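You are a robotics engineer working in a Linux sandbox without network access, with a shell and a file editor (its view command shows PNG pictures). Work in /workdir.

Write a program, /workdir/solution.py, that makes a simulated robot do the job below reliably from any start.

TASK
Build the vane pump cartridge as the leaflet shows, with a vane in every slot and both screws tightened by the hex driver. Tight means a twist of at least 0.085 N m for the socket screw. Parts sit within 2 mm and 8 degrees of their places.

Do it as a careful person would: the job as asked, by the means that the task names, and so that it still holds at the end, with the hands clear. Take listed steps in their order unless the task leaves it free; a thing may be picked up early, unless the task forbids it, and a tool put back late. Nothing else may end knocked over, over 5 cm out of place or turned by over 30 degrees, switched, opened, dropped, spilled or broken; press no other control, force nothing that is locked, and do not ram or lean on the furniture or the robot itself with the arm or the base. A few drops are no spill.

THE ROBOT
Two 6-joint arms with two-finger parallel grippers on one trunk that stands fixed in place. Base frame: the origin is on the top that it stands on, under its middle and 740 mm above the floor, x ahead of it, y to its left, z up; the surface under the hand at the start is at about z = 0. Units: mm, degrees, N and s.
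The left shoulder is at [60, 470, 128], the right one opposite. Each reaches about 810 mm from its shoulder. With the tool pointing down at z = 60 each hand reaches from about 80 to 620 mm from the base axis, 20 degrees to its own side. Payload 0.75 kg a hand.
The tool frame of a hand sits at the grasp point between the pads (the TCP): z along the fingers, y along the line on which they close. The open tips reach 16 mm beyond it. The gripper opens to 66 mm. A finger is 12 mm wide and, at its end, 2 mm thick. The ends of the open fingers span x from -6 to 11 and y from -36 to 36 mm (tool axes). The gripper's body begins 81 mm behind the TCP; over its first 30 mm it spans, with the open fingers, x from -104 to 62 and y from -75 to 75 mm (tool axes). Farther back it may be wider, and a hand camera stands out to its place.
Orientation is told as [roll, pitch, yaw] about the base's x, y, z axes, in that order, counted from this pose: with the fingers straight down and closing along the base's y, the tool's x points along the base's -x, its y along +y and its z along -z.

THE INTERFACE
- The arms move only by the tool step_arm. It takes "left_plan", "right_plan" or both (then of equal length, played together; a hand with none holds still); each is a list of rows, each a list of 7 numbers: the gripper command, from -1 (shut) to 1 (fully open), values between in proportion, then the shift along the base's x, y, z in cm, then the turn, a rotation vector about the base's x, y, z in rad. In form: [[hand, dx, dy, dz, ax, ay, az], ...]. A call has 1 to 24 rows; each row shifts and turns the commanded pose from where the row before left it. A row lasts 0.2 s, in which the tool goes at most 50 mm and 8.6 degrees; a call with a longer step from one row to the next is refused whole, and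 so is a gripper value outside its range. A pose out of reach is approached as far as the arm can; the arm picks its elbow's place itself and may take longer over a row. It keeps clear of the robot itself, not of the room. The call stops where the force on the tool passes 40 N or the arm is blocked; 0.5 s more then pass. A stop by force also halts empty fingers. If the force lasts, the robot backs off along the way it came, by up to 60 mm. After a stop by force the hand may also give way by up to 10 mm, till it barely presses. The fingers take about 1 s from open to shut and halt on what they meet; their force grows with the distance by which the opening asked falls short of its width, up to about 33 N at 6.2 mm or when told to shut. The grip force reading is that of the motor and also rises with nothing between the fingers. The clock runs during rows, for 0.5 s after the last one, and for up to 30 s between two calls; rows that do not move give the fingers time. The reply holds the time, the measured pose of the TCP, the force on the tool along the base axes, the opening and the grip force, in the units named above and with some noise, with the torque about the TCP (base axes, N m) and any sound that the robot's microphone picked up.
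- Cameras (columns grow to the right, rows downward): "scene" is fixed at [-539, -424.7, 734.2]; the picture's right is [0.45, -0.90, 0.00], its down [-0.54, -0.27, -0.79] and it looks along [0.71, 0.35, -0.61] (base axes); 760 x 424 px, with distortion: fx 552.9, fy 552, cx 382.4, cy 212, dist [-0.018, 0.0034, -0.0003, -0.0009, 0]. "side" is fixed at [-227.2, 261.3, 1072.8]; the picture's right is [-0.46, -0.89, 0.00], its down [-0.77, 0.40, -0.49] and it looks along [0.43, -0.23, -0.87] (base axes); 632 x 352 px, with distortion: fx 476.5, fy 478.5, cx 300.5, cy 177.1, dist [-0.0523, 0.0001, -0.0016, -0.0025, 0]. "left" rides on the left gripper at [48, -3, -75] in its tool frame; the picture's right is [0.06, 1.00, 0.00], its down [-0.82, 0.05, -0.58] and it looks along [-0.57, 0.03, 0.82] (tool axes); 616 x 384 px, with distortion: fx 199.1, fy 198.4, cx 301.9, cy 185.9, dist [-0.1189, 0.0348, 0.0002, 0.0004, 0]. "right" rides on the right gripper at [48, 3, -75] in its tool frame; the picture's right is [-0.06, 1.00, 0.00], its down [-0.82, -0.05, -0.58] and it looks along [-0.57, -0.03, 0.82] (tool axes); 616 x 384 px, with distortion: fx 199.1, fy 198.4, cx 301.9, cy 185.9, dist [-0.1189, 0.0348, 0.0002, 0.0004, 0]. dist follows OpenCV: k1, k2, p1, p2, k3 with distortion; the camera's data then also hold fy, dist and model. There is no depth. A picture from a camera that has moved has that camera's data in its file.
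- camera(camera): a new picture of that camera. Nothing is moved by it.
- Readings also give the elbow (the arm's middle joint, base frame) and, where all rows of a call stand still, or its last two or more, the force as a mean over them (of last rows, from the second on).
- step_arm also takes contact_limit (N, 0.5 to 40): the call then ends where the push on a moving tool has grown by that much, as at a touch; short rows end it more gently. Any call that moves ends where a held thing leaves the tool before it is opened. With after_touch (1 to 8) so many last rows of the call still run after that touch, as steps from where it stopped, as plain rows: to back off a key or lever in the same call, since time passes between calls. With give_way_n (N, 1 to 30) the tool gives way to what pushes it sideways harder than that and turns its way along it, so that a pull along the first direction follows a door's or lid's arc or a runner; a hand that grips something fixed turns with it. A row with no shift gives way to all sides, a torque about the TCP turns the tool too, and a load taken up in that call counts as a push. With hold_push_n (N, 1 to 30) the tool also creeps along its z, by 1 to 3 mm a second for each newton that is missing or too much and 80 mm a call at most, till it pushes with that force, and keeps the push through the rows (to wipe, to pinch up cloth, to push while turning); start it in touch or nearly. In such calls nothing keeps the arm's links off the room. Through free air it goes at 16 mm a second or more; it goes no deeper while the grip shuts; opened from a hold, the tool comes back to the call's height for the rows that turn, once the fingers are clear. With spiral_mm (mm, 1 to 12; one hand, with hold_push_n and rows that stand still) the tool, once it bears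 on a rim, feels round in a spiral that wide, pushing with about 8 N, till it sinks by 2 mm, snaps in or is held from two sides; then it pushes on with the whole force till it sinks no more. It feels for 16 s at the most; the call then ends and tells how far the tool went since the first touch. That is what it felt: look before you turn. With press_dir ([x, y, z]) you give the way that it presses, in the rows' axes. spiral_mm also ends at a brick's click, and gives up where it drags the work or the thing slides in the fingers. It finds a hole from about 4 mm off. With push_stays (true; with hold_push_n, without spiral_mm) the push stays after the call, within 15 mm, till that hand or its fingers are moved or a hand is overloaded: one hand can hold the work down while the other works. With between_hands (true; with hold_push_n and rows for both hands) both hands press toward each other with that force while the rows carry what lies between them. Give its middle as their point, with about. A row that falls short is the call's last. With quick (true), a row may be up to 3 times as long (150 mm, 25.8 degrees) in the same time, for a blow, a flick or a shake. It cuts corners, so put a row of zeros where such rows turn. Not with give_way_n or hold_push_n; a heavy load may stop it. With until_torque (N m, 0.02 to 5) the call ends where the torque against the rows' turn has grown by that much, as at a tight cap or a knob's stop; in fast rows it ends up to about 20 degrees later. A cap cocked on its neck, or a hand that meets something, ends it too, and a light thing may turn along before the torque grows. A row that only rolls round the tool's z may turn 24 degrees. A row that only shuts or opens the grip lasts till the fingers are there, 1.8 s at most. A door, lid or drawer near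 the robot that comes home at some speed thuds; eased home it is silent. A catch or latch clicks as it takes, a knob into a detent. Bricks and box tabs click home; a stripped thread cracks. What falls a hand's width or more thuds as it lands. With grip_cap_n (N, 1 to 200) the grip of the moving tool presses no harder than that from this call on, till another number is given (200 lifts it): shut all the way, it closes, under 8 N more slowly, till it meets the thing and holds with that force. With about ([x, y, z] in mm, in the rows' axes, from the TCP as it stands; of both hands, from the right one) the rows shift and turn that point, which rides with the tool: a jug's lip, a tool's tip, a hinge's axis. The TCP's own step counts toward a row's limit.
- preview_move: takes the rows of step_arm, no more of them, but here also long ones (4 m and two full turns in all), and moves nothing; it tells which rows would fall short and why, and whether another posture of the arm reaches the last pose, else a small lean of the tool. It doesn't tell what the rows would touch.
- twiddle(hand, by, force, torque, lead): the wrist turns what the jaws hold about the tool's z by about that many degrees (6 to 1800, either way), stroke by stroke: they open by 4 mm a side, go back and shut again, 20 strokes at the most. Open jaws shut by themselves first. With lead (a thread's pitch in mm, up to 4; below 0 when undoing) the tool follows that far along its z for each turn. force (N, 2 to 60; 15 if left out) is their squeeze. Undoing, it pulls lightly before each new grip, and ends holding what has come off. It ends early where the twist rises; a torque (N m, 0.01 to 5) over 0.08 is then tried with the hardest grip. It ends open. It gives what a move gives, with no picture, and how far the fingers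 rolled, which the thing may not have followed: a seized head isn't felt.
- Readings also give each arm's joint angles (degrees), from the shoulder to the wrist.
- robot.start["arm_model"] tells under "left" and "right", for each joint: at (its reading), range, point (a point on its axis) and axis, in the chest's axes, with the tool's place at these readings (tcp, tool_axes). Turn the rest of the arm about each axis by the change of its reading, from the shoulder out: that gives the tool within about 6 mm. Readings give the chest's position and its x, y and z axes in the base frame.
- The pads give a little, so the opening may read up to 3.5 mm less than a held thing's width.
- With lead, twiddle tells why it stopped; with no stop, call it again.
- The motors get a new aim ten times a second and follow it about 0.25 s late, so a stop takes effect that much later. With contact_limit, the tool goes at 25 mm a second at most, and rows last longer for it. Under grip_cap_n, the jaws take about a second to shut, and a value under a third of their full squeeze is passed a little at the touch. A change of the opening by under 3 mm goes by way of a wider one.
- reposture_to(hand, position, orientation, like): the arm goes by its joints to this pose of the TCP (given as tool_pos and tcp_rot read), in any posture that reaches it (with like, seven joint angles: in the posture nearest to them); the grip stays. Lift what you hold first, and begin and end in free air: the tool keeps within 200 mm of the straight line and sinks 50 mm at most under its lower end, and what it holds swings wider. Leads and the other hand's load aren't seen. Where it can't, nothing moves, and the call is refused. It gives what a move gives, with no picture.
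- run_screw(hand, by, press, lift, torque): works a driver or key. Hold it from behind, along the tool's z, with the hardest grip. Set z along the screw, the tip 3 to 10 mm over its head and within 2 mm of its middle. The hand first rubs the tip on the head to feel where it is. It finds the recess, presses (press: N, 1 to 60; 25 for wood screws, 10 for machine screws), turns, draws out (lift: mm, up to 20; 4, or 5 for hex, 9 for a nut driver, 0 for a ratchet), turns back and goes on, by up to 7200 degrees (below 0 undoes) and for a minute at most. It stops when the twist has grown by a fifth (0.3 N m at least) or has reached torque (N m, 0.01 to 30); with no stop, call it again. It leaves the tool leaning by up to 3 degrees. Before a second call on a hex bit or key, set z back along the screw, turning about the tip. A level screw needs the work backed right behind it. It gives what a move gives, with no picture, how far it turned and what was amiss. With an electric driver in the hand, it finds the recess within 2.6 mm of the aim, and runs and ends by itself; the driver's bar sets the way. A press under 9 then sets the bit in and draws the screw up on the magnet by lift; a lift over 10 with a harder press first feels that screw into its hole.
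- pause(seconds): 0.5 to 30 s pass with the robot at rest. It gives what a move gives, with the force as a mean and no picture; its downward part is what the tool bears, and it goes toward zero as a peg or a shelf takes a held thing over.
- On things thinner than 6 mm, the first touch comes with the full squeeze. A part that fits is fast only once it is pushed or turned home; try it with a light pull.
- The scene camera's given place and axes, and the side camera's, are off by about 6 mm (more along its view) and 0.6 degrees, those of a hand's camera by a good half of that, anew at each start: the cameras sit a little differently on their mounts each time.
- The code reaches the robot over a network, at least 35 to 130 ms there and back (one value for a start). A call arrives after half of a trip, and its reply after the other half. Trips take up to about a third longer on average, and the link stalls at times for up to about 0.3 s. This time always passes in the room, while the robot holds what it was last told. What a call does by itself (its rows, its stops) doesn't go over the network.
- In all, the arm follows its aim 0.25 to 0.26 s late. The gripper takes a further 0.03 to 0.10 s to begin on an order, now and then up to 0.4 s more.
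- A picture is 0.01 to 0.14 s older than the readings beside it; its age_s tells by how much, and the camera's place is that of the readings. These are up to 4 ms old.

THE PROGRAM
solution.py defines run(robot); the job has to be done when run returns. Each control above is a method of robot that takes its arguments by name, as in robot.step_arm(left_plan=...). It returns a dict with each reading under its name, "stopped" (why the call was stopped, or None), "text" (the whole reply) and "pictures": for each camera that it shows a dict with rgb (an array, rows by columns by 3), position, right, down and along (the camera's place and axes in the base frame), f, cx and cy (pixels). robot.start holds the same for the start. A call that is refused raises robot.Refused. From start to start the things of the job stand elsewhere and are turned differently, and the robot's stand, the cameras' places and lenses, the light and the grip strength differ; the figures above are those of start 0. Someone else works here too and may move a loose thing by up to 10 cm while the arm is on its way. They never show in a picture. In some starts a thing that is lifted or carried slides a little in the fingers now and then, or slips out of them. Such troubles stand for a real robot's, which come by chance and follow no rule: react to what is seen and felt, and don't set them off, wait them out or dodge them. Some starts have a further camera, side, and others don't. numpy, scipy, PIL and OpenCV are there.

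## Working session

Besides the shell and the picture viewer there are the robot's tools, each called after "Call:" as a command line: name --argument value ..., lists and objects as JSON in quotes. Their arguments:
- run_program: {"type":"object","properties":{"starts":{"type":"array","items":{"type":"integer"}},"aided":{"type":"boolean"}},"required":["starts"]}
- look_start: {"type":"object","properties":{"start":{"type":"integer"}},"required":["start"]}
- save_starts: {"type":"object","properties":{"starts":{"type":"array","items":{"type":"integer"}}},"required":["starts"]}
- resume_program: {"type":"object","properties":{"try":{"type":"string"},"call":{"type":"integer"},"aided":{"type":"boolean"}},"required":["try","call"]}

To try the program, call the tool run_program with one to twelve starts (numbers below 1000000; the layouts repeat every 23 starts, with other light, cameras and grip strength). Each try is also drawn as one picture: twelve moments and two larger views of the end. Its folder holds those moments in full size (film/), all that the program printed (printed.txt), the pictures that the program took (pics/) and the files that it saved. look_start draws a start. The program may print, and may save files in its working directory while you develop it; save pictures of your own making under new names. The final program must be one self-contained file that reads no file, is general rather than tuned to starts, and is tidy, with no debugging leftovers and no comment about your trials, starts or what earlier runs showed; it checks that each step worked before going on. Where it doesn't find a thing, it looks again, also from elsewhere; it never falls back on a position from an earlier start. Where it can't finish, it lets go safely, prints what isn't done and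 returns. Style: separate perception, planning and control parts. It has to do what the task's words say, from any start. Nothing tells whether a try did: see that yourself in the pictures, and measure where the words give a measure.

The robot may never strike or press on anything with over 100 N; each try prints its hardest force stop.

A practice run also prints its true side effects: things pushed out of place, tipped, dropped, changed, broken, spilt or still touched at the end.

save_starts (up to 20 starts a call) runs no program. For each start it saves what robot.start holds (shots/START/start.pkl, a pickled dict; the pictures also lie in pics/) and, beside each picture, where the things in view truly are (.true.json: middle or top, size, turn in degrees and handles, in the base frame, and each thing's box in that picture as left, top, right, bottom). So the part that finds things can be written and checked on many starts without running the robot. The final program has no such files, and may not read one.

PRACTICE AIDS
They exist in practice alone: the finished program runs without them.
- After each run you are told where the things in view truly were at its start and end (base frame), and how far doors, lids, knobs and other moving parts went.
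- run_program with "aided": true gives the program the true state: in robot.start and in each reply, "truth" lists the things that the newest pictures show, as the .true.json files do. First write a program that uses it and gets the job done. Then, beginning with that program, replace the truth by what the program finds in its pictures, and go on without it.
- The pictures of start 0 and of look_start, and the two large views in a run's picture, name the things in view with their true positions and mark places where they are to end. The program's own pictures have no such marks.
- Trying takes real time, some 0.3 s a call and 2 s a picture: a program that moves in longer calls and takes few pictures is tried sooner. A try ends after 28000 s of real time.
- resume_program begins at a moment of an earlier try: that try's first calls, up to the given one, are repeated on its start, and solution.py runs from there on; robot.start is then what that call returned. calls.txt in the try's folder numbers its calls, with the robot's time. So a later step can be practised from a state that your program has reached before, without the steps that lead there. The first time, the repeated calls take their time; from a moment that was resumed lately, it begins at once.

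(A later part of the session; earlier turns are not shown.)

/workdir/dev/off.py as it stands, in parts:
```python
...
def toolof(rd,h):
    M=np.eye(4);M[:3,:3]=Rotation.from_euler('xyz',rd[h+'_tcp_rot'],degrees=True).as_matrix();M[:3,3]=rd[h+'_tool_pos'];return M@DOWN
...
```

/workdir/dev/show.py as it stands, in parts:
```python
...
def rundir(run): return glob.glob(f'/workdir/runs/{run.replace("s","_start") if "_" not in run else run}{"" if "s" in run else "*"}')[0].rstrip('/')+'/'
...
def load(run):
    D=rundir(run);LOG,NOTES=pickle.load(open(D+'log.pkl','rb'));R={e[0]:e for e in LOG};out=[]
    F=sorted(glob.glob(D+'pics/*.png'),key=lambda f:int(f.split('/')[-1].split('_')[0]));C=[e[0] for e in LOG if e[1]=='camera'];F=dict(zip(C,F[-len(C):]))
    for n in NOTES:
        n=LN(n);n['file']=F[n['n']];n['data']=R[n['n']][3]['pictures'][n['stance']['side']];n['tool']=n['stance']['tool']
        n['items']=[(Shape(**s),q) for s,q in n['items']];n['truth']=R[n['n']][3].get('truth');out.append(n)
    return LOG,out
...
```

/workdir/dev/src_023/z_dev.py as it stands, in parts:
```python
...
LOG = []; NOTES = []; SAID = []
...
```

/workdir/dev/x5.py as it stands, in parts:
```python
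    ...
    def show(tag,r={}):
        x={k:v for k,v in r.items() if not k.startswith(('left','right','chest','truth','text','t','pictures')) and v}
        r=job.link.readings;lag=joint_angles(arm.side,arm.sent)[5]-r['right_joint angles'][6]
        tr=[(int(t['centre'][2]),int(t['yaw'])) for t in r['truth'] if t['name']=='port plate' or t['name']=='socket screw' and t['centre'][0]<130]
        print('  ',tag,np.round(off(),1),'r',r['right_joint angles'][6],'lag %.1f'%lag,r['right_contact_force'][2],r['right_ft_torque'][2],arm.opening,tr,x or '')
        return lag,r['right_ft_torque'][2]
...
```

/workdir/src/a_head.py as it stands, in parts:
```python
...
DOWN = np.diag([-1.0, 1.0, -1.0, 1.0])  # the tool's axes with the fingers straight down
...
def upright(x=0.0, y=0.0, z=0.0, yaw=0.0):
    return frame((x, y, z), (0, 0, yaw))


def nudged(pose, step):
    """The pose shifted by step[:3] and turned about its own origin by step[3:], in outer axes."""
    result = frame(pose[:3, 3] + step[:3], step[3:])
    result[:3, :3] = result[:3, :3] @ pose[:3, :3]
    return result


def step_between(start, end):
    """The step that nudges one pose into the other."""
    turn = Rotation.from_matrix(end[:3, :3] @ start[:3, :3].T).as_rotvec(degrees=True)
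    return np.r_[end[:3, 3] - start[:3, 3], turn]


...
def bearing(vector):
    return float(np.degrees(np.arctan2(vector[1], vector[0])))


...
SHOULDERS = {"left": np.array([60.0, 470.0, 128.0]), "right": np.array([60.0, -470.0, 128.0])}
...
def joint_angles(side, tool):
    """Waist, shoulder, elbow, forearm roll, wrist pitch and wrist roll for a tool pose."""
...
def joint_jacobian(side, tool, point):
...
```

```bash
cd /workdir && sed -n '1,/step 18/p' runs/025_start4/said.txt | cut -c1-150; grep -E "== step|STROKE|TIGHTEN|MISSED|!!|SETB|LOST" runs/025_start4/said.txt | cut -c1-260
```

```text
 391 == step 17 fit top plate 1 of 1 t 624.2
 391  TAKE top plate left 3 3
 395    settled 1 [ 0.33  0.65  1.01  0.09  0.11 -0.02]
 396   look top plate 205 258 [ 0.62 -2.29  0.69 -0.23 -0.05  0.08] [1.75 2.59 1.29 0.55 0.41 0.89]
 399    settled 3 [ 0.73  0.23 -0.15  0.21 -0.04  0.08]
 400    settled 1 [-0.11 -0.    0.62 -0.21 -0.05 -0.24]
 401   gripped 35.4 33.3 [ 0.12  0.16 -0.92  0.31  0.07  0.24]
 402  INSERT top plate 2
 405    settled 2 [ 1.    0.25 -1.26  0.14 -0.08  0.07]
 406   held top plate 151 211 [ 0.18  0.19 -0.41 -0.08  0.19  0.33]
 406   look port plate 187 236 [-0.82 -0.41  0.23  0.   -0.08 -0.13] [2.49 3.92 3.27 0.71 0.48 0.87]
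 406   spin 6.7 133 152
 407    settled 1 [-1.28 -0.89  1.3  -0.05  0.11  0.26]
 408   held top plate 162 211 [-0.14  0.03  0.11  0.19 -0.06  0.  ]
 408   look port plate 193 245 [0.22 0.49 0.14 0.14 0.24 0.  ] [1.36 1.71 1.46 0.42 0.35 0.38]
 408   spin 6.7 138 156
 409    settled 1 [ 0.28  0.93 -0.37 -0.22  0.1  -0.17]
 416    UNSETTLED 7 [-1.16  0.8   0.11  0.13  0.07 -0.23]
 418    lowered 14.4 14.2 13.8 [0.6, -2.7, 4.2]
 419   held top plate 152 210 [ 0.05 -0.14  0.12 -0.17  0.21  0.11]
 423    settled 1 [ 0.5  -0.1   1.3   0.    0.14  0.18]
 424   look port plate 208 279 [-0.09 -0.49 -0.02 -0.07  0.18  0.22] [2.   2.26 0.78 0.33 0.29 2.13]
 424 == step 18 fit screw 1 of 2 t 679.1
 391 == step 17 fit top plate 1 of 1 t 624.2
 424 == step 18 fit screw 1 of 2 t 679.1
 449 == step 19 fit screw 2 of 2 t 719.5
 476 == step 20 tighten screw 1 t 759.7
 483  TIGHTEN 0 195 315
 501   STROKE 0 rolled 315.0 [-0.73  0.09  0.85] [-1.23 -2.01  3.35] free 1.5 [[-0.11, -0.31, -0.31, -0.31, -0.21], [0.01, 0.01, 0.06, -0.03, 0.02]] [(16, 53)]
 521   STROKE 1 rolled 630.0 [-0.81  0.88 -0.13] [-1.11 -0.22 -0.83] free 1.5 [[0.1, -0.2, -0.5, -0.4, -0.4], [-0.03, 0.0, 0.04, -0.01, 0.01]] [(16, 53)]
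 538   STROKE 2 rolled 945.0 [-0.11 -0.27 -0.78] [-0.91 -0.47 -0.68] free 1.5 [[-0.17, -0.57, -0.67, -0.57, -0.57], [0.01, -0.03, 0.06, 0.06, 0.01]] [(16, 54)]
 553   STROKE 3 rolled 1260.0 [-1.18  0.39  1.03] [-1.38 -2.31  3.63] free 1.5 [[-0.21, -0.51, -0.71, -0.51, -0.51], [0.03, 0.02, 0.03, 0.01, 0.02]] [(16, 54)]
 573   STROKE 4 rolled 1575.0 [-0.73  1.05 -0.34] [-0.13 -0.15 -1.64] free 1.5 [[-0.46, -0.46, -0.66, -0.76, -0.36], [0.02, 0.0, 0.06, 0.01, 0.02]] [(16, 54)]
 595   STROKE 5 rolled 1890.0 [ 0.01 -0.28  3.65] [-1.29 -2.08  3.45] free 1.5 [[-0.31, -0.41, -0.61, -0.51, -0.61, -0.61, -0.61, -0.91, -0.71, -0.81, -0.51, -0.61, -0.41], [0.04, 0.01, 0.03, -0.01, 0.04, 0.05, 0.05, 0.03, 0.05, 0.02, 0.03, 0.03, 0.0]] [(16, 5
 622   STROKE 6 rolled 2025.0 [ 0.02  0.77 -0.33] [ 0.12 -0.33 -0.83] free 1.5 [[-0.26, -0.26, -0.16, -0.36, -0.46, -0.56, -0.36, -0.56, -0.46], [0.02, 0.0, 0.04, 0.04, -0.04, 0.0, -0.01, 0.01, 0.05]] [(16, 55)]
 648   STROKE 7 rolled 2160.0 [ 0.33 -0.11  0.8 ] [ 0.53  0.79 -1.4 ] free 1.5 [[-0.25, -0.75, -0.65, -0.55, -0.55, -0.25, -0.25, -0.65, -0.55], [0.02, 0.03, 0.03, 0.03, 0.01, 0.0, 0.03, 0.02, 0.07]] [(16, 55)]
 669   STROKE 8 rolled 2235.0 [-0.38  0.61 -1.37] [-0.28  1.31 -1.57] free 1.5 [[-0.44, -0.34, -0.04, 0.46, 1.26], [0.04, 0.01, 0.06, 0.15, 0.3]] [(16, 55)]
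 691   STROKE 9 rolled 2265.0 [ 0.31  0.51 -1.71] [ 1.51  1.41 -1.71] free 1.5 [[1.03, 2.13], [0.25, 0.4]] [(16, 55)]
 694 == step 21 tighten screw 2 t 1049.6
 694  TIGHTEN 1 30 165
 711   STROKE 0 rolled 165.0 [-0.2  -0.03  1.73] [ 0.2  -2.33  5.33] free 0.8 [[-0.13, -0.23, -0.03], [0.02, -0.01, 0.0]] [(16, 56)]
 724   STROKE 1 rolled 330.0 [-0.23 -0.28  2.23] [-2.03 -1.18  8.23] free 0.8 [[-0.1, -0.2, -0.2], [0.04, 0.05, 0.02]] [(16, 56)]
 736   STROKE 2 rolled 495.0 [0.07 0.03 3.07] [ 0.67 -1.27  6.87] free 0.8 [[-0.46, -0.26, -0.36], [0.04, 0.03, -0.02]] [(16, 56)]
 749   STROKE 3 rolled 660.0 [-0.03  0.08  3.48] [-0.43 -2.02  9.78] free 0.8 [[-0.12, -0.02, -0.02], [0.01, 0.02, -0.01]] [(16, 56)]
 762   STROKE 4 rolled 825.0 [ 0.09 -0.19  4.08] [ 0.19 -1.69  8.48] free 0.8 [[-0.28, 0.02, -0.18], [0.03, -0.04, 0.02]] [(16, 56)]
 777   STROKE 5 rolled 990.0 [-0.3   0.27  4.09] [-0.2  -0.63  1.79] free 0.8 [[-0.25, -0.25, -0.25], [0.05, 0.03, 0.01]] [(16, 56)]
 792   STROKE 6 rolled 1155.0 [0.11 0.74 4.16] [ 0.41 -1.96  1.56] free 0.8 [[-0.26, 0.24, 0.14], [0.03, 0.06, 0.02]] [(16, 56)]
 803   STROKE 7 rolled 1320.0 [-0.12 -1.07  5.45] [ 0.08 -2.57 10.15] free 0.8 [[0.13, 0.03, -0.17], [0.01, 0.02, 0.02]] [(16, 56)]
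 817   STROKE 8 rolled 1485.0 [ 0.1  -0.83  2.38] [ 0.8  -3.13  3.88] free 0.8 [[-0.29, 0.01, -0.19], [0.04, -0.03, 0.05]] [(16, 56)]
 830   STROKE 9 rolled 1650.0 [-0.12 -0.42  4.73] [-0.32 -2.82  8.63] free 0.8 [[-0.14, -0.14, 0.16], [-0.02, 0.0, 0.01]] [(16, 56)]
 847   STROKE 10 rolled 1815.0 [-0.07  0.09  5.14] [ 0.63 -1.91  8.44] free 0.8 [[0.14, -0.26, 0.04, -0.06, 0.04, -0.16, 0.04], [0.02, 0.02, 0.04, 0.04, 0.03, 0.03, 0.04]] [(16, 56)]
 874   STROKE 11 rolled 1950.0 [ 0.27 -0.78 -0.49] [ 0.57 -1.98  0.81] free 0.8 [[-0.13, 0.07, -0.23, -0.23, -0.13, -0.33, -0.23, -0.13, -0.13], [-0.04, 0.03, 0.01, 0.01, 0.01, -0.03, 0.0, 0.03, -0.01]] [(16, 56)]
 896   STROKE 12 rolled 2085.0 [ 0.15 -0.14  6.13] [ 0.95 -3.74  4.33] free 0.8 [[-0.0, 0.2, -0.1, 0.2, 0.1, 0.4, 0.1, -0.0, -0.3], [0.03, 0.03, 0.07, 0.04, 0.09, 0.04, -0.01, 0.04, -0.01]] [(16, 57)]
 924   STROKE 13 rolled 2220.0 [ 0.06  0.28 -2.8 ] [ 0.46 -1.82 -2.5 ] free 0.8 [[0.37, 0.07, 0.27, 0.17, 0.27, -0.03, -0.13, -0.03, -0.33], [0.07, 0.0, -0.05, 0.02, 0.03, 0.05, 0.01, 0.02, 0.01]] [(16, 57)]
 942   STROKE 14 rolled 2355.0 [-0.22 -0.73  4.96] [ 1.58 -1.53  8.36] free 0.8 [[-0.2, 0.4, 0.3, 0.5, 0.5, 0.3, 0.2, 0.1, -0.0], [-0.04, 0.03, 0.03, 0.05, -0.03, 0.04, 0.08, 0.04, 0.01]] [(16, 59)]
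 961   STROKE 15 rolled 2490.0 [-0.35  0.39  4.6 ] [ 0.35 -0.71  7.5 ] free 0.8 [[0.03, 0.03, 0.43, -0.07, 0.43, 0.43, -0.07, -0.07, -0.07], [0.0, -0.03, 0.05, 0.02, 0.09, 0.03, 0.03, -0.02, 0.02]] [(16, 59)]
 983   STROKE 16 rolled 2625.0 [-0.3   0.72  4.81] [ 1.6  -0.78  7.71] free 0.8 [[0.48, 0.18, 0.28, 0.18, 0.18, 0.48, 0.18, -0.02, -0.02], [0.05, -0.01, 0.02, 0.03, 0.05, 0.01, 0.05, -0.01, 0.03]] [(16, 59)]
1007   STROKE 17 rolled 2760.0 [ 0.61 -0.55  5.34] [-0.19 -1.45  6.84] free 0.8 [[0.28, 0.38, 0.48, 0.38, 0.38, 0.48, 0.18, 0.18, 0.48], [-0.03, -0.02, 0.04, -0.02, 0.0, 0.05, 0.0, 0.03, 0.05]] [(16, 59)]
1029   STROKE 18 rolled 2895.0 [ 0.04 -0.01  4.01] [ 2.24 -4.11  3.11] free 0.8 [[0.51, 0.31, 0.21, 0.31, 0.31, 0.51, 0.51, 0.41, 0.41], [0.03, 0.03, 0.04, 0.03, 0.05, 0.05, 0.03, 0.05, 0.07]] [(16, 59)]
1050   STROKE 19 rolled 3030.0 [0.47 0.1  4.84] [ 1.77 -2.4   7.24] free 0.8 [[0.36, 0.16, -0.04, 0.06, 0.16, 0.26, -0.04, 0.06, -0.04], [0.04, 0.02, 0.03, 0.06, 0.02, 0.0, 0.03, 0.01, -0.02]] [(16, 59)]
1073   STROKE 20 rolled 3165.0 [ 0.22 -0.01  3.23] [ 0.92 -1.91  5.83] free 0.8 [[0.5, 0.1, -0.0, 0.4, 0.2, 0.2, 0.2, -0.0, -0.0], [0.03, 0.01, -0.03, 0.05, 0.05, -0.01, 0.05, 0.04, -0.01]] [(16, 59)]
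1095   STROKE 21 rolled 3300.0 [-0.68  0.05  4.11] [ 0.22 -2.25  7.61] free 0.8 [[0.4, 0.3, 0.1, 0.2, 0.1, 0.4, -0.1, 0.1, 0.1], [0.02, 0.03, -0.01, 0.04, 0.04, 0.01, 0.06, 0.03, -0.03]] [(16, 59)]
1120   STROKE 22 rolled 3435.0 [-0.8  -0.03  4.76] [ 0.1  -2.83  8.16] free 0.8 [[0.34, 0.14, 0.24, 0.14, 0.24, 0.14, -0.16, 0.24, -0.16], [0.0, 0.0, 0.0, 0.0, 0.09, 0.05, 0.02, 0.01, -0.03]] [(16, 59)]
1141   STROKE 23 rolled 3570.0 [ 0.06 -0.15  3.71] [-0.14 -2.25  6.31] free 0.8 [[0.05, -0.05, -0.05, -0.05, 0.25, -0.05, -0.15, -0.25, -0.15], [0.03, 0.01, 0.01, 0.05, 0.03, 0.01, 0.02, 0.02, 0.03]] [(16, 59)]
1161   STROKE 24 rolled 3705.0 [-0.14 -0.16  4.13] [ 1.26 -2.26  6.73] free 0.8 [[0.18, -0.22, -0.12, 0.18, -0.12, 0.08, -0.02, 0.08, -0.02], [0.02, 0.0, 0.01, 0.03, 0.07, 0.05, -0.02, 0.04, 0.0]] [(16, 59)]
1181   STROKE 25 rolled 3840.0 [0.3  0.4  5.23] [ 0.7  -2.2   9.23] free 0.8 [[-0.02, 0.08, -0.02, -0.02, -0.12, -0.22, -0.32, 0.08, -0.32], [-0.05, 0.01, 0.05, 0.01, -0.02, 0.04, -0.01, 0.03, 0.03]] [(16, 59)]
1206   STROKE 26 rolled 3975.0 [-0.42  0.43  3.83] [ 0.68 -1.67  7.23] free 0.8 [[0.1, -0.2, -0.1, 0.0, -0.3, -0.2, -0.2, -0.2, -0.1], [0.04, 0.03, 0.06, 0.01, 0.05, 0.03, 0.02, 0.04, 0.02]] [(16, 59)]
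1229   STROKE 27 rolled 4110.0 [ 0.05 -0.28  4.14] [ 1.05 -1.48  6.04] free 0.8 [[-0.06, 0.14, -0.16, -0.16, 0.14, 0.04, 0.24, -0.16, -0.06], [0.0, 0.0, 0.0, 0.0, 0.01, 0.02, 0.03, 0.03, -0.01]] [(16, 59)]
1248   STROKE 28 rolled 4245.0 [ 0.3  -0.    3.74] [ 2.4  -2.8   6.74] free 0.8 [[0.09, 0.09, 0.19, -0.11, -0.11, -0.11, 0.09, -0.21, 0.09], [-0.02, 0.02, 0.02, 0.04, 0.02, 0.03, 0.05, 0.01, 0.0]] [(16, 59)]
1268   STROKE 29 rolled 4380.0 [-0.06 -0.08  4.12] [ 2.34 -1.58  6.02] free 0.8 [[0.14, -0.36, -0.56, -0.26, -0.06, 0.04, -0.16, -0.26, -0.26], [-0.03, 0.0, 0.01, 0.01, 0.03, 0.04, 0.03, 0.03, 0.05]] [(16, 59)]
```

```bash
cd /workdir && grep -E "held driver" runs/025_start4/said.txt | cut -c1-70 | paste - - | head -22; sed -n '/^ 694 == /,/^ 750/p' runs/025_start4/said.txt | cut -c1-140 | grep -v STROKE | head -24;  python3 dev/show.py 025s4 r=660,945 box=215,40,395,260 sc=1.8 cols=4 max=8
```

```text
 491   held driver 42 54 [-1.32  0.79 98.13]	 508   held driver 43 54 [-0.43 -0.44 99.49]
 527   held driver 42 54 [ 1.2   0.44 99.38]	 544   held driver 48 54 [ -1.26  -0.72 102.83]
 559   held driver 46 54 [ -0.66  -0.27 102.76]	 578   held driver 45 54 [  0.58  -0.62 102.24]
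 601   held driver 44 54 [ -2.11   0.18 102.24]	 627   held driver 45 54 [  0.46   0.98 102.11]
 654   held driver 43 54 [  0.5   -0.27 102.2 ]	 674   held driver 46 54 [  0.11   0.36 106.83]
 703   held driver 50 54 [ -0.61   0.27 106.4 ]	 717   held driver 50 54 [ -0.62   0.18 106.43]
 729   held driver 49 54 [ -0.83   0.18 107.67]	 741   held driver 51 54 [ -0.55  -0.   110.25]
 754   held driver 50 54 [ -0.61   0.28 110.22]	 767   held driver 50 54 [ -0.62   0.28 110.23]
 783   held driver 51 54 [  1.16   0.37 110.29]	 797   held driver 50 54 [  1.37  -0.64 110.2 ]
 808   held driver 52 54 [  2.04  -0.64 110.24]	 822   held driver 50 54 [  1.33  -0.37 110.22]
 836   held driver 52 54 [  1.32  -0.18 110.19]	 852   held driver 51 54 [  1.31  -0.18 110.2 ]
 880   held driver 50 54 [  8.51   0.55 112.46]	 902   held driver 50 54 [ -0.21  -2.34 112.77]
 929   held driver 50 54 [  8.04  -0.91 112.41]	 947   held driver 50 54 [  3.61  -2.22 112.65]
 966   held driver 52 54 [  2.74  -1.67 112.58]	 988   held driver 52 54 [  3.38  -1.11 112.58]
1012   held driver 51 54 [  3.57  -1.11 112.64]	1034   held driver 51 54 [  1.76  -0.93 112.66]
1055   held driver 51 54 [  1.75  -0.56 112.62]	1079   held driver 51 54 [  1.63  -0.56 112.64]
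1100   held driver 50 54 [  1.61  -0.37 112.73]	1126   held driver 52 54 [  1.65  -0.28 112.62]
1146   held driver 51 54 [  1.58  -0.19 112.75]	1166   held driver 51 54 [  1.63  -0.28 112.72]
1187   held driver 52 54 [  1.62  -0.19 112.68]	1212   held driver 50 54 [  2.04  -0.   114.68]
1234   held driver 52 54 [  2.95  -0.37 114.6 ]	1253   held driver 52 54 [  2.93  -0.56 114.63]
 694 == step 21 tighten screw 2 t 1049.6
 694  TIGHTEN 1 30 165
 702    settled 2 [ 0.3   0.22 -1.14  0.05 -0.13 -0.11]
 703   held driver 50 54 [ -0.61   0.27 106.4 ]
 703   look port plate 242 325 [ 0.37  0.73 -0.27 -0.04  0.39  1.36] [3.   3.06 0.95 0.36 0.33 3.12]
 705    settled 2 [ 0.18  0.94  1.16  0.11  0.12 -0.09]
 708    lowered 13 3.1 7.5 [2.2, 17.3, 6.5]
 716    settled 2 [-0.75  0.91  0.67  0.51 -0.07 -0.06]
 717   held driver 50 54 [ -0.62   0.18 106.43]
 717   look port plate 244 328 [-0.68 -0.2   0.06  0.01  0.23 -0.12] [2.07 2.11 0.87 0.35 0.33 0.94]
 718    settled 1 [ 0.28  0.35  0.45 -0.    0.13 -0.31]
 721    lowered 13 3.3 7.5 [3.4, 18.6, 4.6]
 728    settled 1 [-0.19  1.78  1.09  0.22 -0.04 -0.08]
 729   held driver 49 54 [ -0.83   0.18 107.67]
 729   look port plate 237 330 [-0.52  0.11 -0.73  0.01  0.16  0.07] [1.97 2.01 0.84 0.34 0.33 0.93]
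 731    settled 2 [ 0.77 -0.37  1.44 -0.11 -0.08 -0.34]
 733    lowered 13 1.5 5.0 [2.4, 17.1, 6.2]
 740    settled 1 [-1.21  1.27  3.29  0.11 -0.02 -0.42]
 741   held driver 51 54 [ -0.55  -0.   110.25]
 741   look port plate 246 331 [-0.27 -0.18 -0.22  0.03  0.08  0.23] [1.94 1.98 0.82 0.34 0.32 0.93]
 744    settled 3 [-0.29  0.39  1.13  0.19 -0.09  0.05]
 746    lowered 13 1.4 5.0 [2.7, 19.8, 5.2]
 753    settled 1 [-1.2   0.49 -0.63 -0.28  0.09 -0.03]
 754   held driver 50 54 [ -0.61   0.28 110.22]
```

View /workdir/v/a.png

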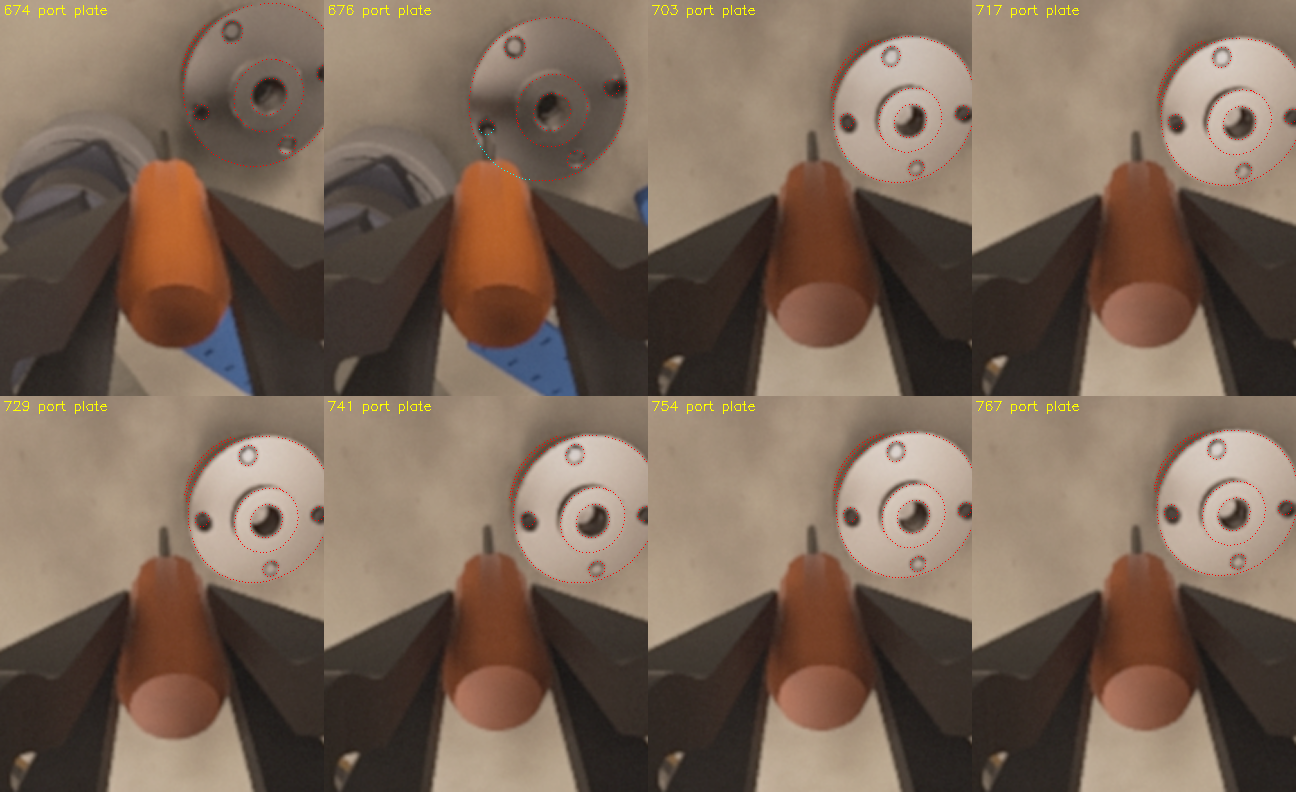

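```bash
cd /workdir && cat > dev/j1.py <<'E'
exec(open('/workdir/dev/show.py').read().split("if __name__")[0])
import io
class UP(pickle.Unpickler):
    def persistent_load(s,i): return None if i=='robot' else globals()[i]
def state(run,k): return UP(io.BytesIO(zlib.decompress(open(rundir(run)+'state%02d.bin'%k,'rb').read()))).load()
if __name__=='__main__':
    run,k,side,lo,hi=sys.argv[1],int(sys.argv[2]),sys.argv[3],int(sys.argv[4]),int(sys.argv[5])
    job,_,n0=state(run,k);sent=job.arms[side].sent;LOG,N=load(run)
    for n,name,a,r in LOG:
        if n<=n0 or side+'_plan' not in a: continue
        for row in a[side+'_plan']: sent=nudged(sent,np.r_[np.array(row[1:4])*10,np.degrees(row[4:])])
        if lo<=n<=hi:
            T=toolof(r,side);q=joint_angles(side,T)
            print(n,len(a[side+'_plan']),T[:3,3].round(1),q.round(1),'cmd-q',(joint_angles(side,sent)-q).round(2),'dz %.1f'%(sent[2,3]-T[2,3]),r[side+'_contact_force'])
E
python3 dev/j1.py 025s4 21 right 702 752
```

```text
702 6 [176.9  19.2 179.3] [ 77.7  30.4  55.3  -2.9  94.3 -11.6] cmd-q [ 0.74 -2.49  0.86  0.12 -0.26  0.41] dz 17.3 [4.3, 21.7, 4.3]
704 5 [153.3  22.9 164.6] [ 80.4  29.8  59.1  -2.9  91.  -10.5] cmd-q [ 0.4  -2.54  1.2   0.22 -0.53  0.48] dz 15.8 [3.1, 17.8, 4.0]
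705 5 [155.4  21.2 162.1] [ 80.2  29.6  60.   -2.9  90.4 -10.5] cmd-q [ 0.38 -2.34  0.54  0.31 -0.18  0.37] dz 17.5 [4.4, 21.0, 3.4]
706 1 [155.5  21.9 160.4] [ 80.2  29.6  60.2  -2.9  90.1 -10.5] cmd-q [ 0.39 -2.44  0.85  0.29 -0.29  0.48] dz 16.7 [2.2, 19.6, 3.1]
707 1 [155.6  22.1 159.1] [ 80.2  29.6  60.5  -2.9  89.7 -10.5] cmd-q [ 0.4  -2.4   1.03  0.27 -0.4   0.5 ] dz 15.5 [2.6, 19.1, 2.9]
708 1 [155.6  21.9 159. ] [ 80.2  29.4  60.9  -3.   89.3 -10.5] cmd-q [ 0.38 -2.16  1.09  0.33 -0.48  0.48] dz 13.0 [2.2, 17.3, 6.5]
709 6 [155.2  20.7 160. ] [80.2 29.1 61.2 -3.  89.3 64.4] cmd-q [ 0.34 -1.85  0.77  0.37 -0.47  0.62] dz 12.0 [0.0, 0.4, -1.8]
710 6 [156.1  19.7 162.1] [ 80.   29.1  60.7  -2.8  90.1 139.4] cmd-q [ 0.56 -1.92  1.29  0.14 -1.23  0.62] dz 9.9 [-0.9, -6.5, -2.2]
711 2 [156.   19.6 162.6] [ 80.   29.1  60.7  -2.7  90.1 154.3] cmd-q [ 0.58 -1.85  1.28  0.05 -1.24  0.73] dz 9.4 [-1.5, -10.8, -4.3]
712 1 [155.9  19.6 162.6] [ 80.   29.1  60.7  -2.6  90.1 151.8] cmd-q [ 0.59 -1.87  1.31 -0.   -1.28  0.14] dz 9.4 [-1.5, -11.2, -5.1]
713 5 [156.1  20.9 189.1] [ 80.   29.8  54.4  -2.6  95.6 151.2] cmd-q [ 0.59 -1.56  1.38  0.01 -1.21  0.57] dz 6.4 [-2.7, -16.7, -6.8]
714 11 [157.3  22.8 184.7] [ 79.9  29.8  55.2  -2.7  94.4 -10.3] cmd-q [ 0.64 -1.63  0.64  0.11 -0.    0.06] dz 10.8 [1.5, 12.6, 4.8]
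715 5 [178.1  18.9 172.9] [ 77.5  30.5  56.4  -2.8  93.3 -13.3] cmd-q [ 0.69 -2.34  0.6   0.02 -0.01  0.44] dz 17.3 [4.8, 21.3, 3.4]
716 6 [179.   20.4 176.4] [ 77.5  31.2  54.5  -3.   94.6 -13.1] cmd-q [ 0.76 -2.75  1.24  0.1  -0.62  0.46] dz 17.6 [4.8, 21.8, 3.5]
718 5 [155.2  21.2 162.5] [ 80.2  29.5  60.1  -2.9  90.3 -10.5] cmd-q [ 0.69 -2.48  0.73  0.18 -0.33  0.68] dz 17.7 [3.0, 21.0, 3.0]
719 1 [155.1  21.2 160.5] [ 80.2  29.4  60.6  -2.9  89.8 -10.4] cmd-q [ 0.69 -2.4   0.69  0.16 -0.28  0.57] dz 17.2 [3.7, 20.1, 2.7]
720 1 [155.4  21.5 159.4] [ 80.2  29.3  61.   -3.   89.3 -10.4] cmd-q [ 0.69 -2.3   0.8   0.23 -0.27  0.57] dz 15.8 [3.5, 19.8, 3.3]
721 1 [155.5  21.3 159.2] [ 80.2  29.1  61.4  -2.9  88.9 -10.4] cmd-q [ 0.72 -2.07  0.88  0.19 -0.36  0.6 ] dz 13.4 [3.4, 18.6, 4.6]
722 6 [154.7  20.8 159.7] [80.3 28.9 61.6 -3.  88.9 64.5] cmd-q [ 0.61 -1.9   0.68  0.27 -0.32  0.67] dz 12.9 [0.4, 2.9, -2.8]
723 6 [153.7  19.7 161.7] [ 80.3  28.9  61.1  -2.9  89.7 139.7] cmd-q [ 0.55 -1.93  1.12  0.19 -1.14  0.5 ] dz 10.9 [-0.8, -9.5, -5.1]
724 2 [153.7  20.4 165.2] [ 80.3  28.9  60.4  -2.8  90.2 154.7] cmd-q [ 0.59 -1.96  1.84  0.04 -1.65  0.56] dz 7.4 [-2.7, -13.0, -4.4]
725 1 [153.8  20.5 165.2] [ 80.3  28.9  60.4  -2.8  90.2 152.2] cmd-q [ 0.59 -1.96  1.84  0.06 -1.62  0.06] dz 7.4 [-1.6, -6.1, -2.1]
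726 5 [153.7  20.4 189.1] [ 80.3  29.4  55.   -2.8  95.3 151.5] cmd-q [ 0.58 -1.48  1.09  0.07 -1.15  0.46] dz 7.2 [-3.1, -16.3, -6.4]
727 11 [154.7  23.1 185.8] [ 80.3  29.6  55.4  -2.9  94.2 -10.1] cmd-q [ 0.6  -1.64  0.72  0.16 -0.07  0.12] dz 10.5 [1.4, 6.7, 0.8]
728 5 [178.3  18.7 175.5] [ 77.5  30.4  56.   -2.9  93.7 -13. ] cmd-q [ 0.64 -2.32  1.24  0.19 -0.55  0.22] dz 13.8 [3.8, 18.1, 4.3]
730 5 [153.6  21.6 161.5] [ 80.3  29.6  60.   -2.6  90.4 -10.4] cmd-q [ 0.48 -2.23  0.79  0.01 -0.31  0.18] dz 15.2 [2.9, 19.8, 4.6]
731 5 [155.1  21.7 161.7] [ 80.1  29.5  60.1  -2.7  90.2 -10.7] cmd-q [ 0.43 -2.02  0.34 -0.02  0.17  0.39] dz 15.8 [3.0, 17.0, 2.6]
732 1 [155.7  21.9 160.4] [ 80.1  29.6  60.2  -2.7  90.  -10.7] cmd-q [ 0.5  -2.12  0.7  -0.02 -0.11  0.47] dz 14.7 [2.6, 17.5, 4.6]
733 1 [155.8  21.6 160.2] [ 80.1  29.3  60.7  -2.8  89.5 -10.7] cmd-q [ 0.49 -1.86  0.72  0.04 -0.16  0.46] dz 12.4 [2.4, 17.1, 6.2]
734 6 [155.4  21.5 160.3] [80.2 29.3 60.7 -2.9 89.6 64.4] cmd-q [ 0.39 -1.84  0.69  0.18 -0.18  0.34] dz 12.3 [-0.3, 1.3, -3.0]
735 6 [155.9  19.3 164. ] [ 80.1  29.3  60.   -3.   90.9 139.2] cmd-q [ 0.47 -1.87  1.44  0.23 -1.53  0.53] dz 8.6 [-1.5, -12.6, -4.9]
736 2 [156.4  20.3 164. ] [ 80.1  29.4  59.8  -3.   90.7 154.3] cmd-q [ 0.49 -1.95  1.57  0.27 -1.36  0.45] dz 8.6 [0.3, 5.0, 2.7]
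737 1 [156.4  20.4 163.9] [ 80.1  29.5  59.8  -3.   90.8 151.9] cmd-q [ 0.51 -1.98  1.61  0.22 -1.37 -0.14] dz 8.7 [-1.3, -5.6, -0.9]
738 4 [156.6  21.3 187.4] [ 79.9  30.1  54.3  -2.7  95.7 151. ] cmd-q [ 0.64 -1.65  1.49 -0.08 -1.23  0.49] dz 6.6 [-2.8, -16.7, -6.2]
739 11 [156.9  22.3 182.5] [ 80.   30.1  55.2  -2.9  94.6 -10.3] cmd-q [ 0.54 -1.66  0.56  0.2  -0.14 -0.14] dz 11.5 [0.2, 1.4, -1.9]
740 5 [179.2  18.9 173.9] [ 77.4  30.4  56.4  -2.9  93.2 -13.4] cmd-q [ 0.68 -2.33  0.61  0.22 -0.04  0.38] dz 17.1 [5.0, 21.1, 2.9]
742 5 [153.6  21.8 164.8] [ 80.3  29.4  59.7  -2.8  90.6 -10.6] cmd-q [ 0.48 -1.99 -0.07  0.16  0.51  0.4 ] dz 17.7 [4.0, 20.6, 3.0]
743 5 [156.4  22.8 166.8] [ 80.   29.9  58.6  -2.8  91.4 -10.6] cmd-q [ 0.57 -1.76  0.77  0.16  0.02  0.36] dz 11.3 [3.0, 13.6, 3.7]
744 5 [156.1  21.7 164.4] [ 80.   29.8  59.1  -2.8  91.2 -10.6] cmd-q [ 0.62 -2.3   0.59  0.11  0.03  0.38] dz 16.9 [4.3, 19.9, 3.3]
745 1 [156.1  22.  163.5] [ 80.1  29.8  59.3  -2.8  90.9 -10.6] cmd-q [ 0.58 -2.33  0.86  0.19 -0.15  0.35] dz 15.7 [3.9, 20.1, 3.8]
746 1 [155.6  21.8 163. ] [ 80.1  29.5  59.9  -2.8  90.3 -10.6] cmd-q [ 0.55 -2.03  0.7   0.13 -0.01  0.41] dz 13.9 [2.7, 19.8, 5.2]
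747 6 [156.4  19.4 164.6] [80.1 29.2 60.1 -3.2 90.7 64.2] cmd-q [ 0.52 -1.75  0.53  0.56 -0.44  0.55] dz 12.3 [-0.1, -4.7, -4.4]
748 6 [155.4  19.3 169.2] [ 80.2  29.3  59.   -3.   91.9 139. ] cmd-q [ 0.51 -1.9   1.66  0.31 -1.63  0.77] dz 7.7 [-2.5, -15.0, -5.8]
749 2 [155.2  19.7 169.3] [ 80.1  29.4  58.9  -2.9  91.9 154.1] cmd-q [ 0.52 -1.95  1.78  0.21 -1.65  0.67] dz 7.6 [-0.7, -2.2, 0.6]
750 1 [155.3  19.9 169.7] [ 80.1  29.4  58.8  -2.8  91.9 151.5] cmd-q [ 0.56 -1.94  1.83  0.12 -1.64  0.31] dz 7.2 [-1.3, -7.7, -2.6]
751 4 [155.2  20.4 188.7] [ 80.1  30.3  53.6  -2.7  96.7 151.3] cmd-q [ 0.57 -1.55  1.25  0.06 -1.26  0.32] dz 7.0 [-4.3, -16.0, -5.2]
752 11 [156.1  21.8 182.4] [ 80.1  30.4  54.7  -2.9  95.3 -10.5] cmd-q [ 0.56 -1.62  0.15  0.26  0.1   0.06] dz 13.3 [-1.3, -3.0, -4.6]
```

```bash
cd /workdir && cat > dev/j2.py <<'E'
exec(open('/workdir/dev/j1.py').read().split("\nif __name__")[0])
from scipy.optimize import least_squares
for s in sys.argv[2:]:
  LOG,N=load(sys.argv[1]+'s'+s);st=pickle.load(open('/workdir/shots/%s/start.pkl'%s,'rb'))
  for side in SHOULDERS:
    T0=toolof(st,side);lev=upright(*T0[:3,3],bearing(T0[:,1])-90)@DOWN;acc=np.eye(4);D=[]
    for n,name,a,r in LOG:
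        if side+'_plan' not in a: continue
        if r['stopped'] or any('out of reach' in k for k in r): break
        for row in a[side+'_plan']: acc=nudged(acc,np.r_[np.array(row[1:4])*10,np.degrees(row[4:])])
        D.append((acc,toolof(r,side)))
    def res(x):
        S=nudged(lev,x);o=[]
        for acc,T in D:
            C=np.eye(4);C[:3,:3]=acc[:3,:3]@S[:3,:3];C[:3,3]=acc[:3,3]+S[:3,3];o.append(joint_angles(side,C)-joint_angles(side,T))
        return np.array(o)
    W=np.array([3,.5,1,3,2,2])
    f=least_squares(lambda x:((res(x[:6])-np.r_[0,x[6:8],0,x[8],0])*W).ravel(),np.zeros(9),diff_step=None,max_nfev=5)
    print(s,side[0],len(D),'start',step_between(lev,T0)[3:5],'fit',f.x.round(1),'sd level',res(np.zeros(6)).std(0)[1:5],'meas',res(step_between(lev,T0)).std(0)[1:5],'fit',res(f.x[:6]).std(0)[1:5])
E
python3 dev/j2.py 023 4 7 9 10 11
```

```text
4 l 91 start [0.1 0.8] fit [ 2.6 -0.4  6.7  0.2 -0.2  0.  -0.4 -0.8  0.3] sd level [0.76 0.52 0.23 0.35] meas [0.76 0.67 0.57 0.81] fit [0.56 0.47 0.14 0.27]
4 r 263 start [-0.3  0.7] fit [ 3.8  2.   3.3 -0.1 -0.1  0.1 -0.3 -0.5  0.1] sd level [0.72 0.5  0.16 0.33] meas [0.72 0.69 0.64 0.72] fit [0.63 0.53 0.11 0.32]
7 l 79 start [0.1 0.7] fit [ 1.3 -0.6  4.5  0.  -0.2 -0.1 -0.5 -0.3 -0.2] sd level [0.79 0.33 0.15 0.35] meas [0.79 0.44 0.53 0.6 ] fit [0.6  0.33 0.11 0.27]
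7 r 252 start [-0.2  0.6] fit [ 4.7  4.2  2.6 -0.1 -0.1 -0.2 -0.2 -0.7  0.2] sd level [0.79 0.63 0.16 0.37] meas [0.73 0.61 0.61 0.57] fit [0.75 0.62 0.13 0.32]
9 l 91 start [0.  0.9] fit [-0.3  0.1  3.5  0.1 -0.1 -0.  -0.5 -0.2 -0.2] sd level [0.7  0.41 0.14 0.39] meas [0.71 0.59 0.57 0.55] fit [0.61 0.41 0.15 0.34]
9 r 235 start [-0.3  0.5] fit [ 0.7  0.4  1.1  0.2 -0.1 -0.1 -0.4 -0.2 -0.2] sd level [0.67 0.34 0.2  0.37] meas [0.7  0.54 0.64 0.64] fit [0.64 0.32 0.1  0.3 ]
10 l 83 start [0.9 0.4] fit [ 1.2  0.9 11.  -0.3 -0.2 -0.1 -0.6 -0.4  0. ] sd level [1.11 0.8  0.23 0.65] meas [1.23 1.09 0.7  1.05] fit [0.64 0.43 0.11 0.28]
10 r 227 start [-0.   0.7] fit [ 2.5  1.3  1.4 -0.  -0.  -0.  -0.3 -0.3 -0.1] sd level [0.73 0.48 0.12 0.27] meas [0.8  0.81 0.61 0.76] fit [0.7  0.51 0.11 0.29]
11 l 279 start [0.2 0.6] fit [-0.8 -0.7 -4.6 -0.  -0.2  0.1 -0.   0.1 -0.9] sd level [0.56 0.62 0.14 0.52] meas [0.61 0.88 0.61 0.93] fit [0.66 0.5  0.11 0.46]
11 r 151 start [-0.9  0.5] fit [ 0.9 -0.7  9.5  0.3 -0.1  0.  -0.7 -0.5 -0. ] sd level [1.19 0.8  0.23 0.45] meas [1.31 1.16 0.75 1.05] fit [0.76 0.45 0.13 0.33]
```

```bash
cd /workdir && cat > dev/j3.py <<'E'
exec(open('/workdir/dev/j1.py').read().split("\nif __name__")[0])
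side='right';job,_,n0=state('025s4',18);sent=job.arms[side].sent;LOG,N=load('025s4');D=[]
for n,name,a,r in LOG:
    if n<=n0 or side+'_plan' not in a: continue
    for row in a[side+'_plan']: sent=nudged(sent,np.r_[np.array(row[1:4])*10,np.degrees(row[4:])])
    T=toolof(r,side);D.append((n,joint_angles(side,T)[5],*step_between(T,sent)[3:5],*(np.delete(r[side+'_joint angles'],2)-joint_angles(side,T))))
D=np.array(D)
for lo,hi in((424,476),(484,694),(694,1000),(1000,1300)):
    for a in range(-180,180,60):
        m=(D[:,0]>lo)&(D[:,0]<hi)&(D[:,1]>a)&(D[:,1]<a+60)
        if m.any(): print(lo,a,m.sum(),D[m,2:4].mean(0),D[m,2:4].std(0),D[m,4:].mean(0).round(1))
print([r for n,name,a,r in LOG if n==748][0].keys(), [a for n,name,a,r in LOG if n==748][0])
E
python3 dev/j3.py
```

```text
424 -60 7 [0.41 0.05] [0.64 0.21] [ 0.   0.1 -0.1  0.   0.  -0. ]
424 60 29 [0.96 0.09] [0.73 0.11] [-0.   0.1 -0.1  0.  -0.  -0.1]
424 120 9 [ 0.61 -0.32] [0.4  0.14] [-0.   0.1 -0.   0.1 -0.1 -0.1]
484 -180 124 [ 1.6  -0.29] [0.68 0.1 ] [ 0.   0.1 -0.  -0.  -0.1 -0. ]
484 -120 19 [ 0.95 -0.26] [0.64 0.08] [ 0.   0.1 -0.  -0.  -0.  -0.1]
484 -60 15 [ 0.79 -0.05] [0.62 0.07] [-0.   0.1 -0.1 -0.   0.  -0.1]
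484 0 6 [0.94 0.21] [0.58 0.15] [ 0.   0.1 -0.1  0.  -0.  -0. ]
484 60 7 [1.24 0.29] [0.58 0.07] [-0.   0.1 -0.1  0.1 -0.  -0.1]
484 120 24 [1.34 0.09] [0.52 0.08] [ 0.   0.1 -0.1  0.  -0.1 -0. ]
694 -60 151 [ 1.45 -0.33] [0.51 0.22] [-0.   0.1 -0.1 -0.   0.  -0. ]
694 0 28 [ 1.21 -0.05] [0.36 0.25] [-0.   0.1 -0.1  0.   0.  -0.1]
694 60 41 [1.54 0.24] [0.5  0.12] [-0.   0.1 -0.1  0.  -0.  -0. ]
694 120 60 [1.58 0.02] [0.3  0.19] [-0.   0.1 -0.   0.  -0.1 -0.1]
1000 -60 106 [ 1.73 -0.47] [0.34 0.14] [-0.   0.1 -0.1 -0.   0.  -0. ]
1000 0 50 [ 1.54 -0.15] [0.15 0.17] [-0.   0.1 -0.1  0.   0.  -0. ]
1000 60 78 [1.73 0.17] [0.27 0.13] [-0.   0.1 -0.1  0.  -0.  -0. ]
1000 120 13 [1.91 0.13] [0.16 0.1 ] [-0.   0.1 -0.1  0.  -0.  -0. ]
dict_keys(['stopped', 't', 'left_tool_pos', 'left_tcp_rot', 'left_contact_force', 'left_ft_torque', 'left_grip_width', 'left_grip_force', 'left_joint angles', 'left_elbow', 'right_tool_pos', 'right_tcp_rot', 'right_contact_force', 'right_ft_torque', 'right_grip_width', 'right_grip_force', 'right_joint angles', 'right_elbow', "right joints allow a turn about the tool's z of", 'chest position', 'chest axes', 'truth', 'pictures']) {'right_plan': [[-1.0, 0.0, 0.0, 0.0, 0.01100013488285911, 0.004587746066107128, -0.21784035773993934], [-1.0, 0.0, 0.0, 0.0, 0.01100013488285911, 0.004587746066107128, -0.21784035773993934], [-1.0, 0.0, 0.0, 0.0, 0.01100013488285911, 0.004587746066107128, -0.21784035773993934], [-1.0, 0.0, 0.0, 0.0, 0.01100013488285911, 0.004587746066107128, -0.21784035773993934], [-1.0, 0.0, 0.0, 0.0, 0.01100013488285911, 0.004587746066107128, -0.21784035773993934], [-1.0, 0.0, 0.0, 0.0, 0.01100013488285911, 0.004587746066107128, -0.21784035773993934]]}
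```

```bash
cd /workdir && cat > dev/j3.py <<'E'
exec(open('/workdir/dev/j1.py').read().split("\nif __name__")[0])
side='right';job,_,n0=state('025s4',18);sent=job.arms[side].sent;LOG,N=load('025s4');D=[]
for n,name,a,r in LOG:
    if n<=n0 or side+'_plan' not in a: continue
    for row in a[side+'_plan']: sent=nudged(sent,np.r_[np.array(row[1:4])*10,np.degrees(row[4:])])
    T=toolof(r,side);J=joint_jacobian(side,T,T[:3,3]);tau=np.degrees(J[:3].T)@np.array(r[side+'_contact_force'])/1000+J[3:].T@np.array(r[side+'_ft_torque'])
    lag=joint_angles(side,sent)-joint_angles(side,T);D.append(np.r_[n,tau,lag,joint_angles(side,T)])
    if 744<=n<=753 or 483<=n<=490: print(n,'tau',tau,'lag',lag,'q',joint_angles(side,T).round(1),'z',T[2,3])
D=np.array(D)
for j in range(6):
    m=D[:,0]>700;q6=np.radians(D[m,18]);A=np.c_[D[m,1+j],np.ones(m.sum()),np.cos(q6),np.sin(q6),(D[m,0]-700)/500];x=np.linalg.lstsq(A,D[m,7+j],rcond=None)[0];print(j,x,(A@x-D[m,7+j]).std().round(2),D[m,1+j].std().round(2))
E
python3 dev/j3.py; sed -n 748,749p runs/025_start4/calls.txt | cut -c1-400
```

```text
483 tau [ 0.16  1.45  1.32  0.1  -0.46  0.  ] lag [ 0.61 -2.15  0.4   0.49  0.06  0.2 ] q [ 56.8 -16.1 121.4  -3.   74.9  29.8] z 153.8
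484 tau [0.08 0.98 3.38 0.15 2.   0.03] lag [ 1.35 -0.84  0.36 -0.45 -0.31  0.87] q [ 81.4  12.5  80.3   0.   89.1 -98.1] z 193.3
485 tau [-0.06 -0.82 -5.   -0.17 -4.35  0.01] lag [ 1.22 -3.25  2.34 -0.27 -1.47  1.06] q [  89.2   32.4   52.2   -2.5   96.4 -163.4] z 177.9
486 tau [ 0.41  0.41 -3.03  0.17 -3.33 -0.02] lag [ 1.14 -3.16  2.11 -0.31 -1.29  1.45] q [  89.3   32.3   52.4   -2.5   96.2 -148.8] z 177.5
487 tau [-0.58 -0.03 -3.34 -0.19 -3.31 -0.04] lag [ 1.12 -3.01  1.8  -0.34 -1.05  1.31] q [  89.3   32.1   52.7   -2.5   96.  -133.6] z 177.2
488 tau [-0.31 -0.85 -4.34 -0.12 -3.7  -0.02] lag [ 1.12 -2.77  1.32 -0.36 -0.68  1.29] q [  89.3   31.9   53.2   -2.5   95.6 -118.6] z 176.8
489 tau [-0.22  2.67  1.61  0.09 -0.    0.01] lag [ 1.14 -2.73  1.26 -0.43 -1.08  0.75] q [  89.3   31.9   53.3   -2.4   96.  -163.1] z 176.8
490 tau [ 0.08 -0.89 -4.87 -0.02 -3.98 -0.02] lag [ 1.01 -2.73  1.27 -0.24 -0.99  1.02] q [  90.6   30.4   56.6   -3.1   92.6 -162.6] z 172.1
744 tau [-0.18 -0.64 -4.66 -0.05 -3.79 -0.03] lag [ 0.62 -2.3   0.59  0.11  0.03  0.38] q [ 80.   29.8  59.1  -2.8  91.2 -10.6] z 164.4
745 tau [ 0.04 -0.93 -4.88 -0.02 -3.85 -0.04] lag [ 0.58 -2.33  0.86  0.19 -0.15  0.35] q [ 80.1  29.8  59.3  -2.8  90.9 -10.6] z 163.5
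746 tau [ 0.57 -1.66 -5.25  0.18 -3.75 -0.01] lag [ 0.55 -2.03  0.7   0.13 -0.01  0.41] q [ 80.1  29.5  59.9  -2.8  90.3 -10.6] z 163.0
747 tau [-0.39  1.83  2.04  0.01  0.73  0.  ] lag [ 0.52 -1.75  0.53  0.56 -0.44  0.55] q [80.1 29.2 60.1 -3.2 90.7 64.2] z 164.6
748 tau [-0.19  2.01  4.39  0.06  2.79 -0.01] lag [ 0.51 -1.9   1.66  0.31 -1.63  0.77] q [ 80.2  29.3  59.   -3.   91.9 139. ] z 169.2
749 tau [ 0.12 -0.15  0.5   0.01  0.7  -0.  ] lag [ 0.52 -1.95  1.78  0.21 -1.65  0.67] q [ 80.1  29.4  58.9  -2.9  91.9 154.1] z 169.3
750 tau [-0.09  0.94  2.23  0.11  1.53 -0.01] lag [ 0.56 -1.94  1.83  0.12 -1.64  0.31] q [ 80.1  29.4  58.8  -2.8  91.9 151.5] z 169.7
751 tau [0.6  1.4  4.12 0.2  3.1  0.  ] lag [ 0.57 -1.55  1.25  0.06 -1.26  0.32] q [ 80.1  30.3  53.6  -2.7  96.7 151.3] z 188.7
752 tau [0.36 1.88 1.67 0.22 0.38 0.  ] lag [ 0.56 -1.62  0.15  0.26  0.1   0.06] q [ 80.1  30.4  54.7  -2.9  95.3 -10.5] z 182.4
753 tau [-0.03 -0.79 -4.88 -0.11 -4.08 -0.03] lag [ 0.66 -2.25  0.45  0.32  0.03  0.17] q [ 77.5  30.2  55.5  -2.9  93.8 -13.2] z 179.9
0 [-0.22  0.64  0.14  0.07  0.04] 0.14 0.34
1 [-0.05 -1.89 -0.07  0.45  0.88] 0.37 1.62
2 [-0.05  1.27 -0.65 -0.51 -2.1 ] 0.32 3.4
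3 [-0.15  0.03 -0.02  0.49 -0.1 ] 0.14 0.16
4 [ 0.01 -0.91  0.73  0.46  0.85] 0.28 2.42
5 [-2.9   0.45  0.2   0.2   0.06] 0.25 0.03
748 1123.3 s step_arm
749 1124.2 s step_arm
```

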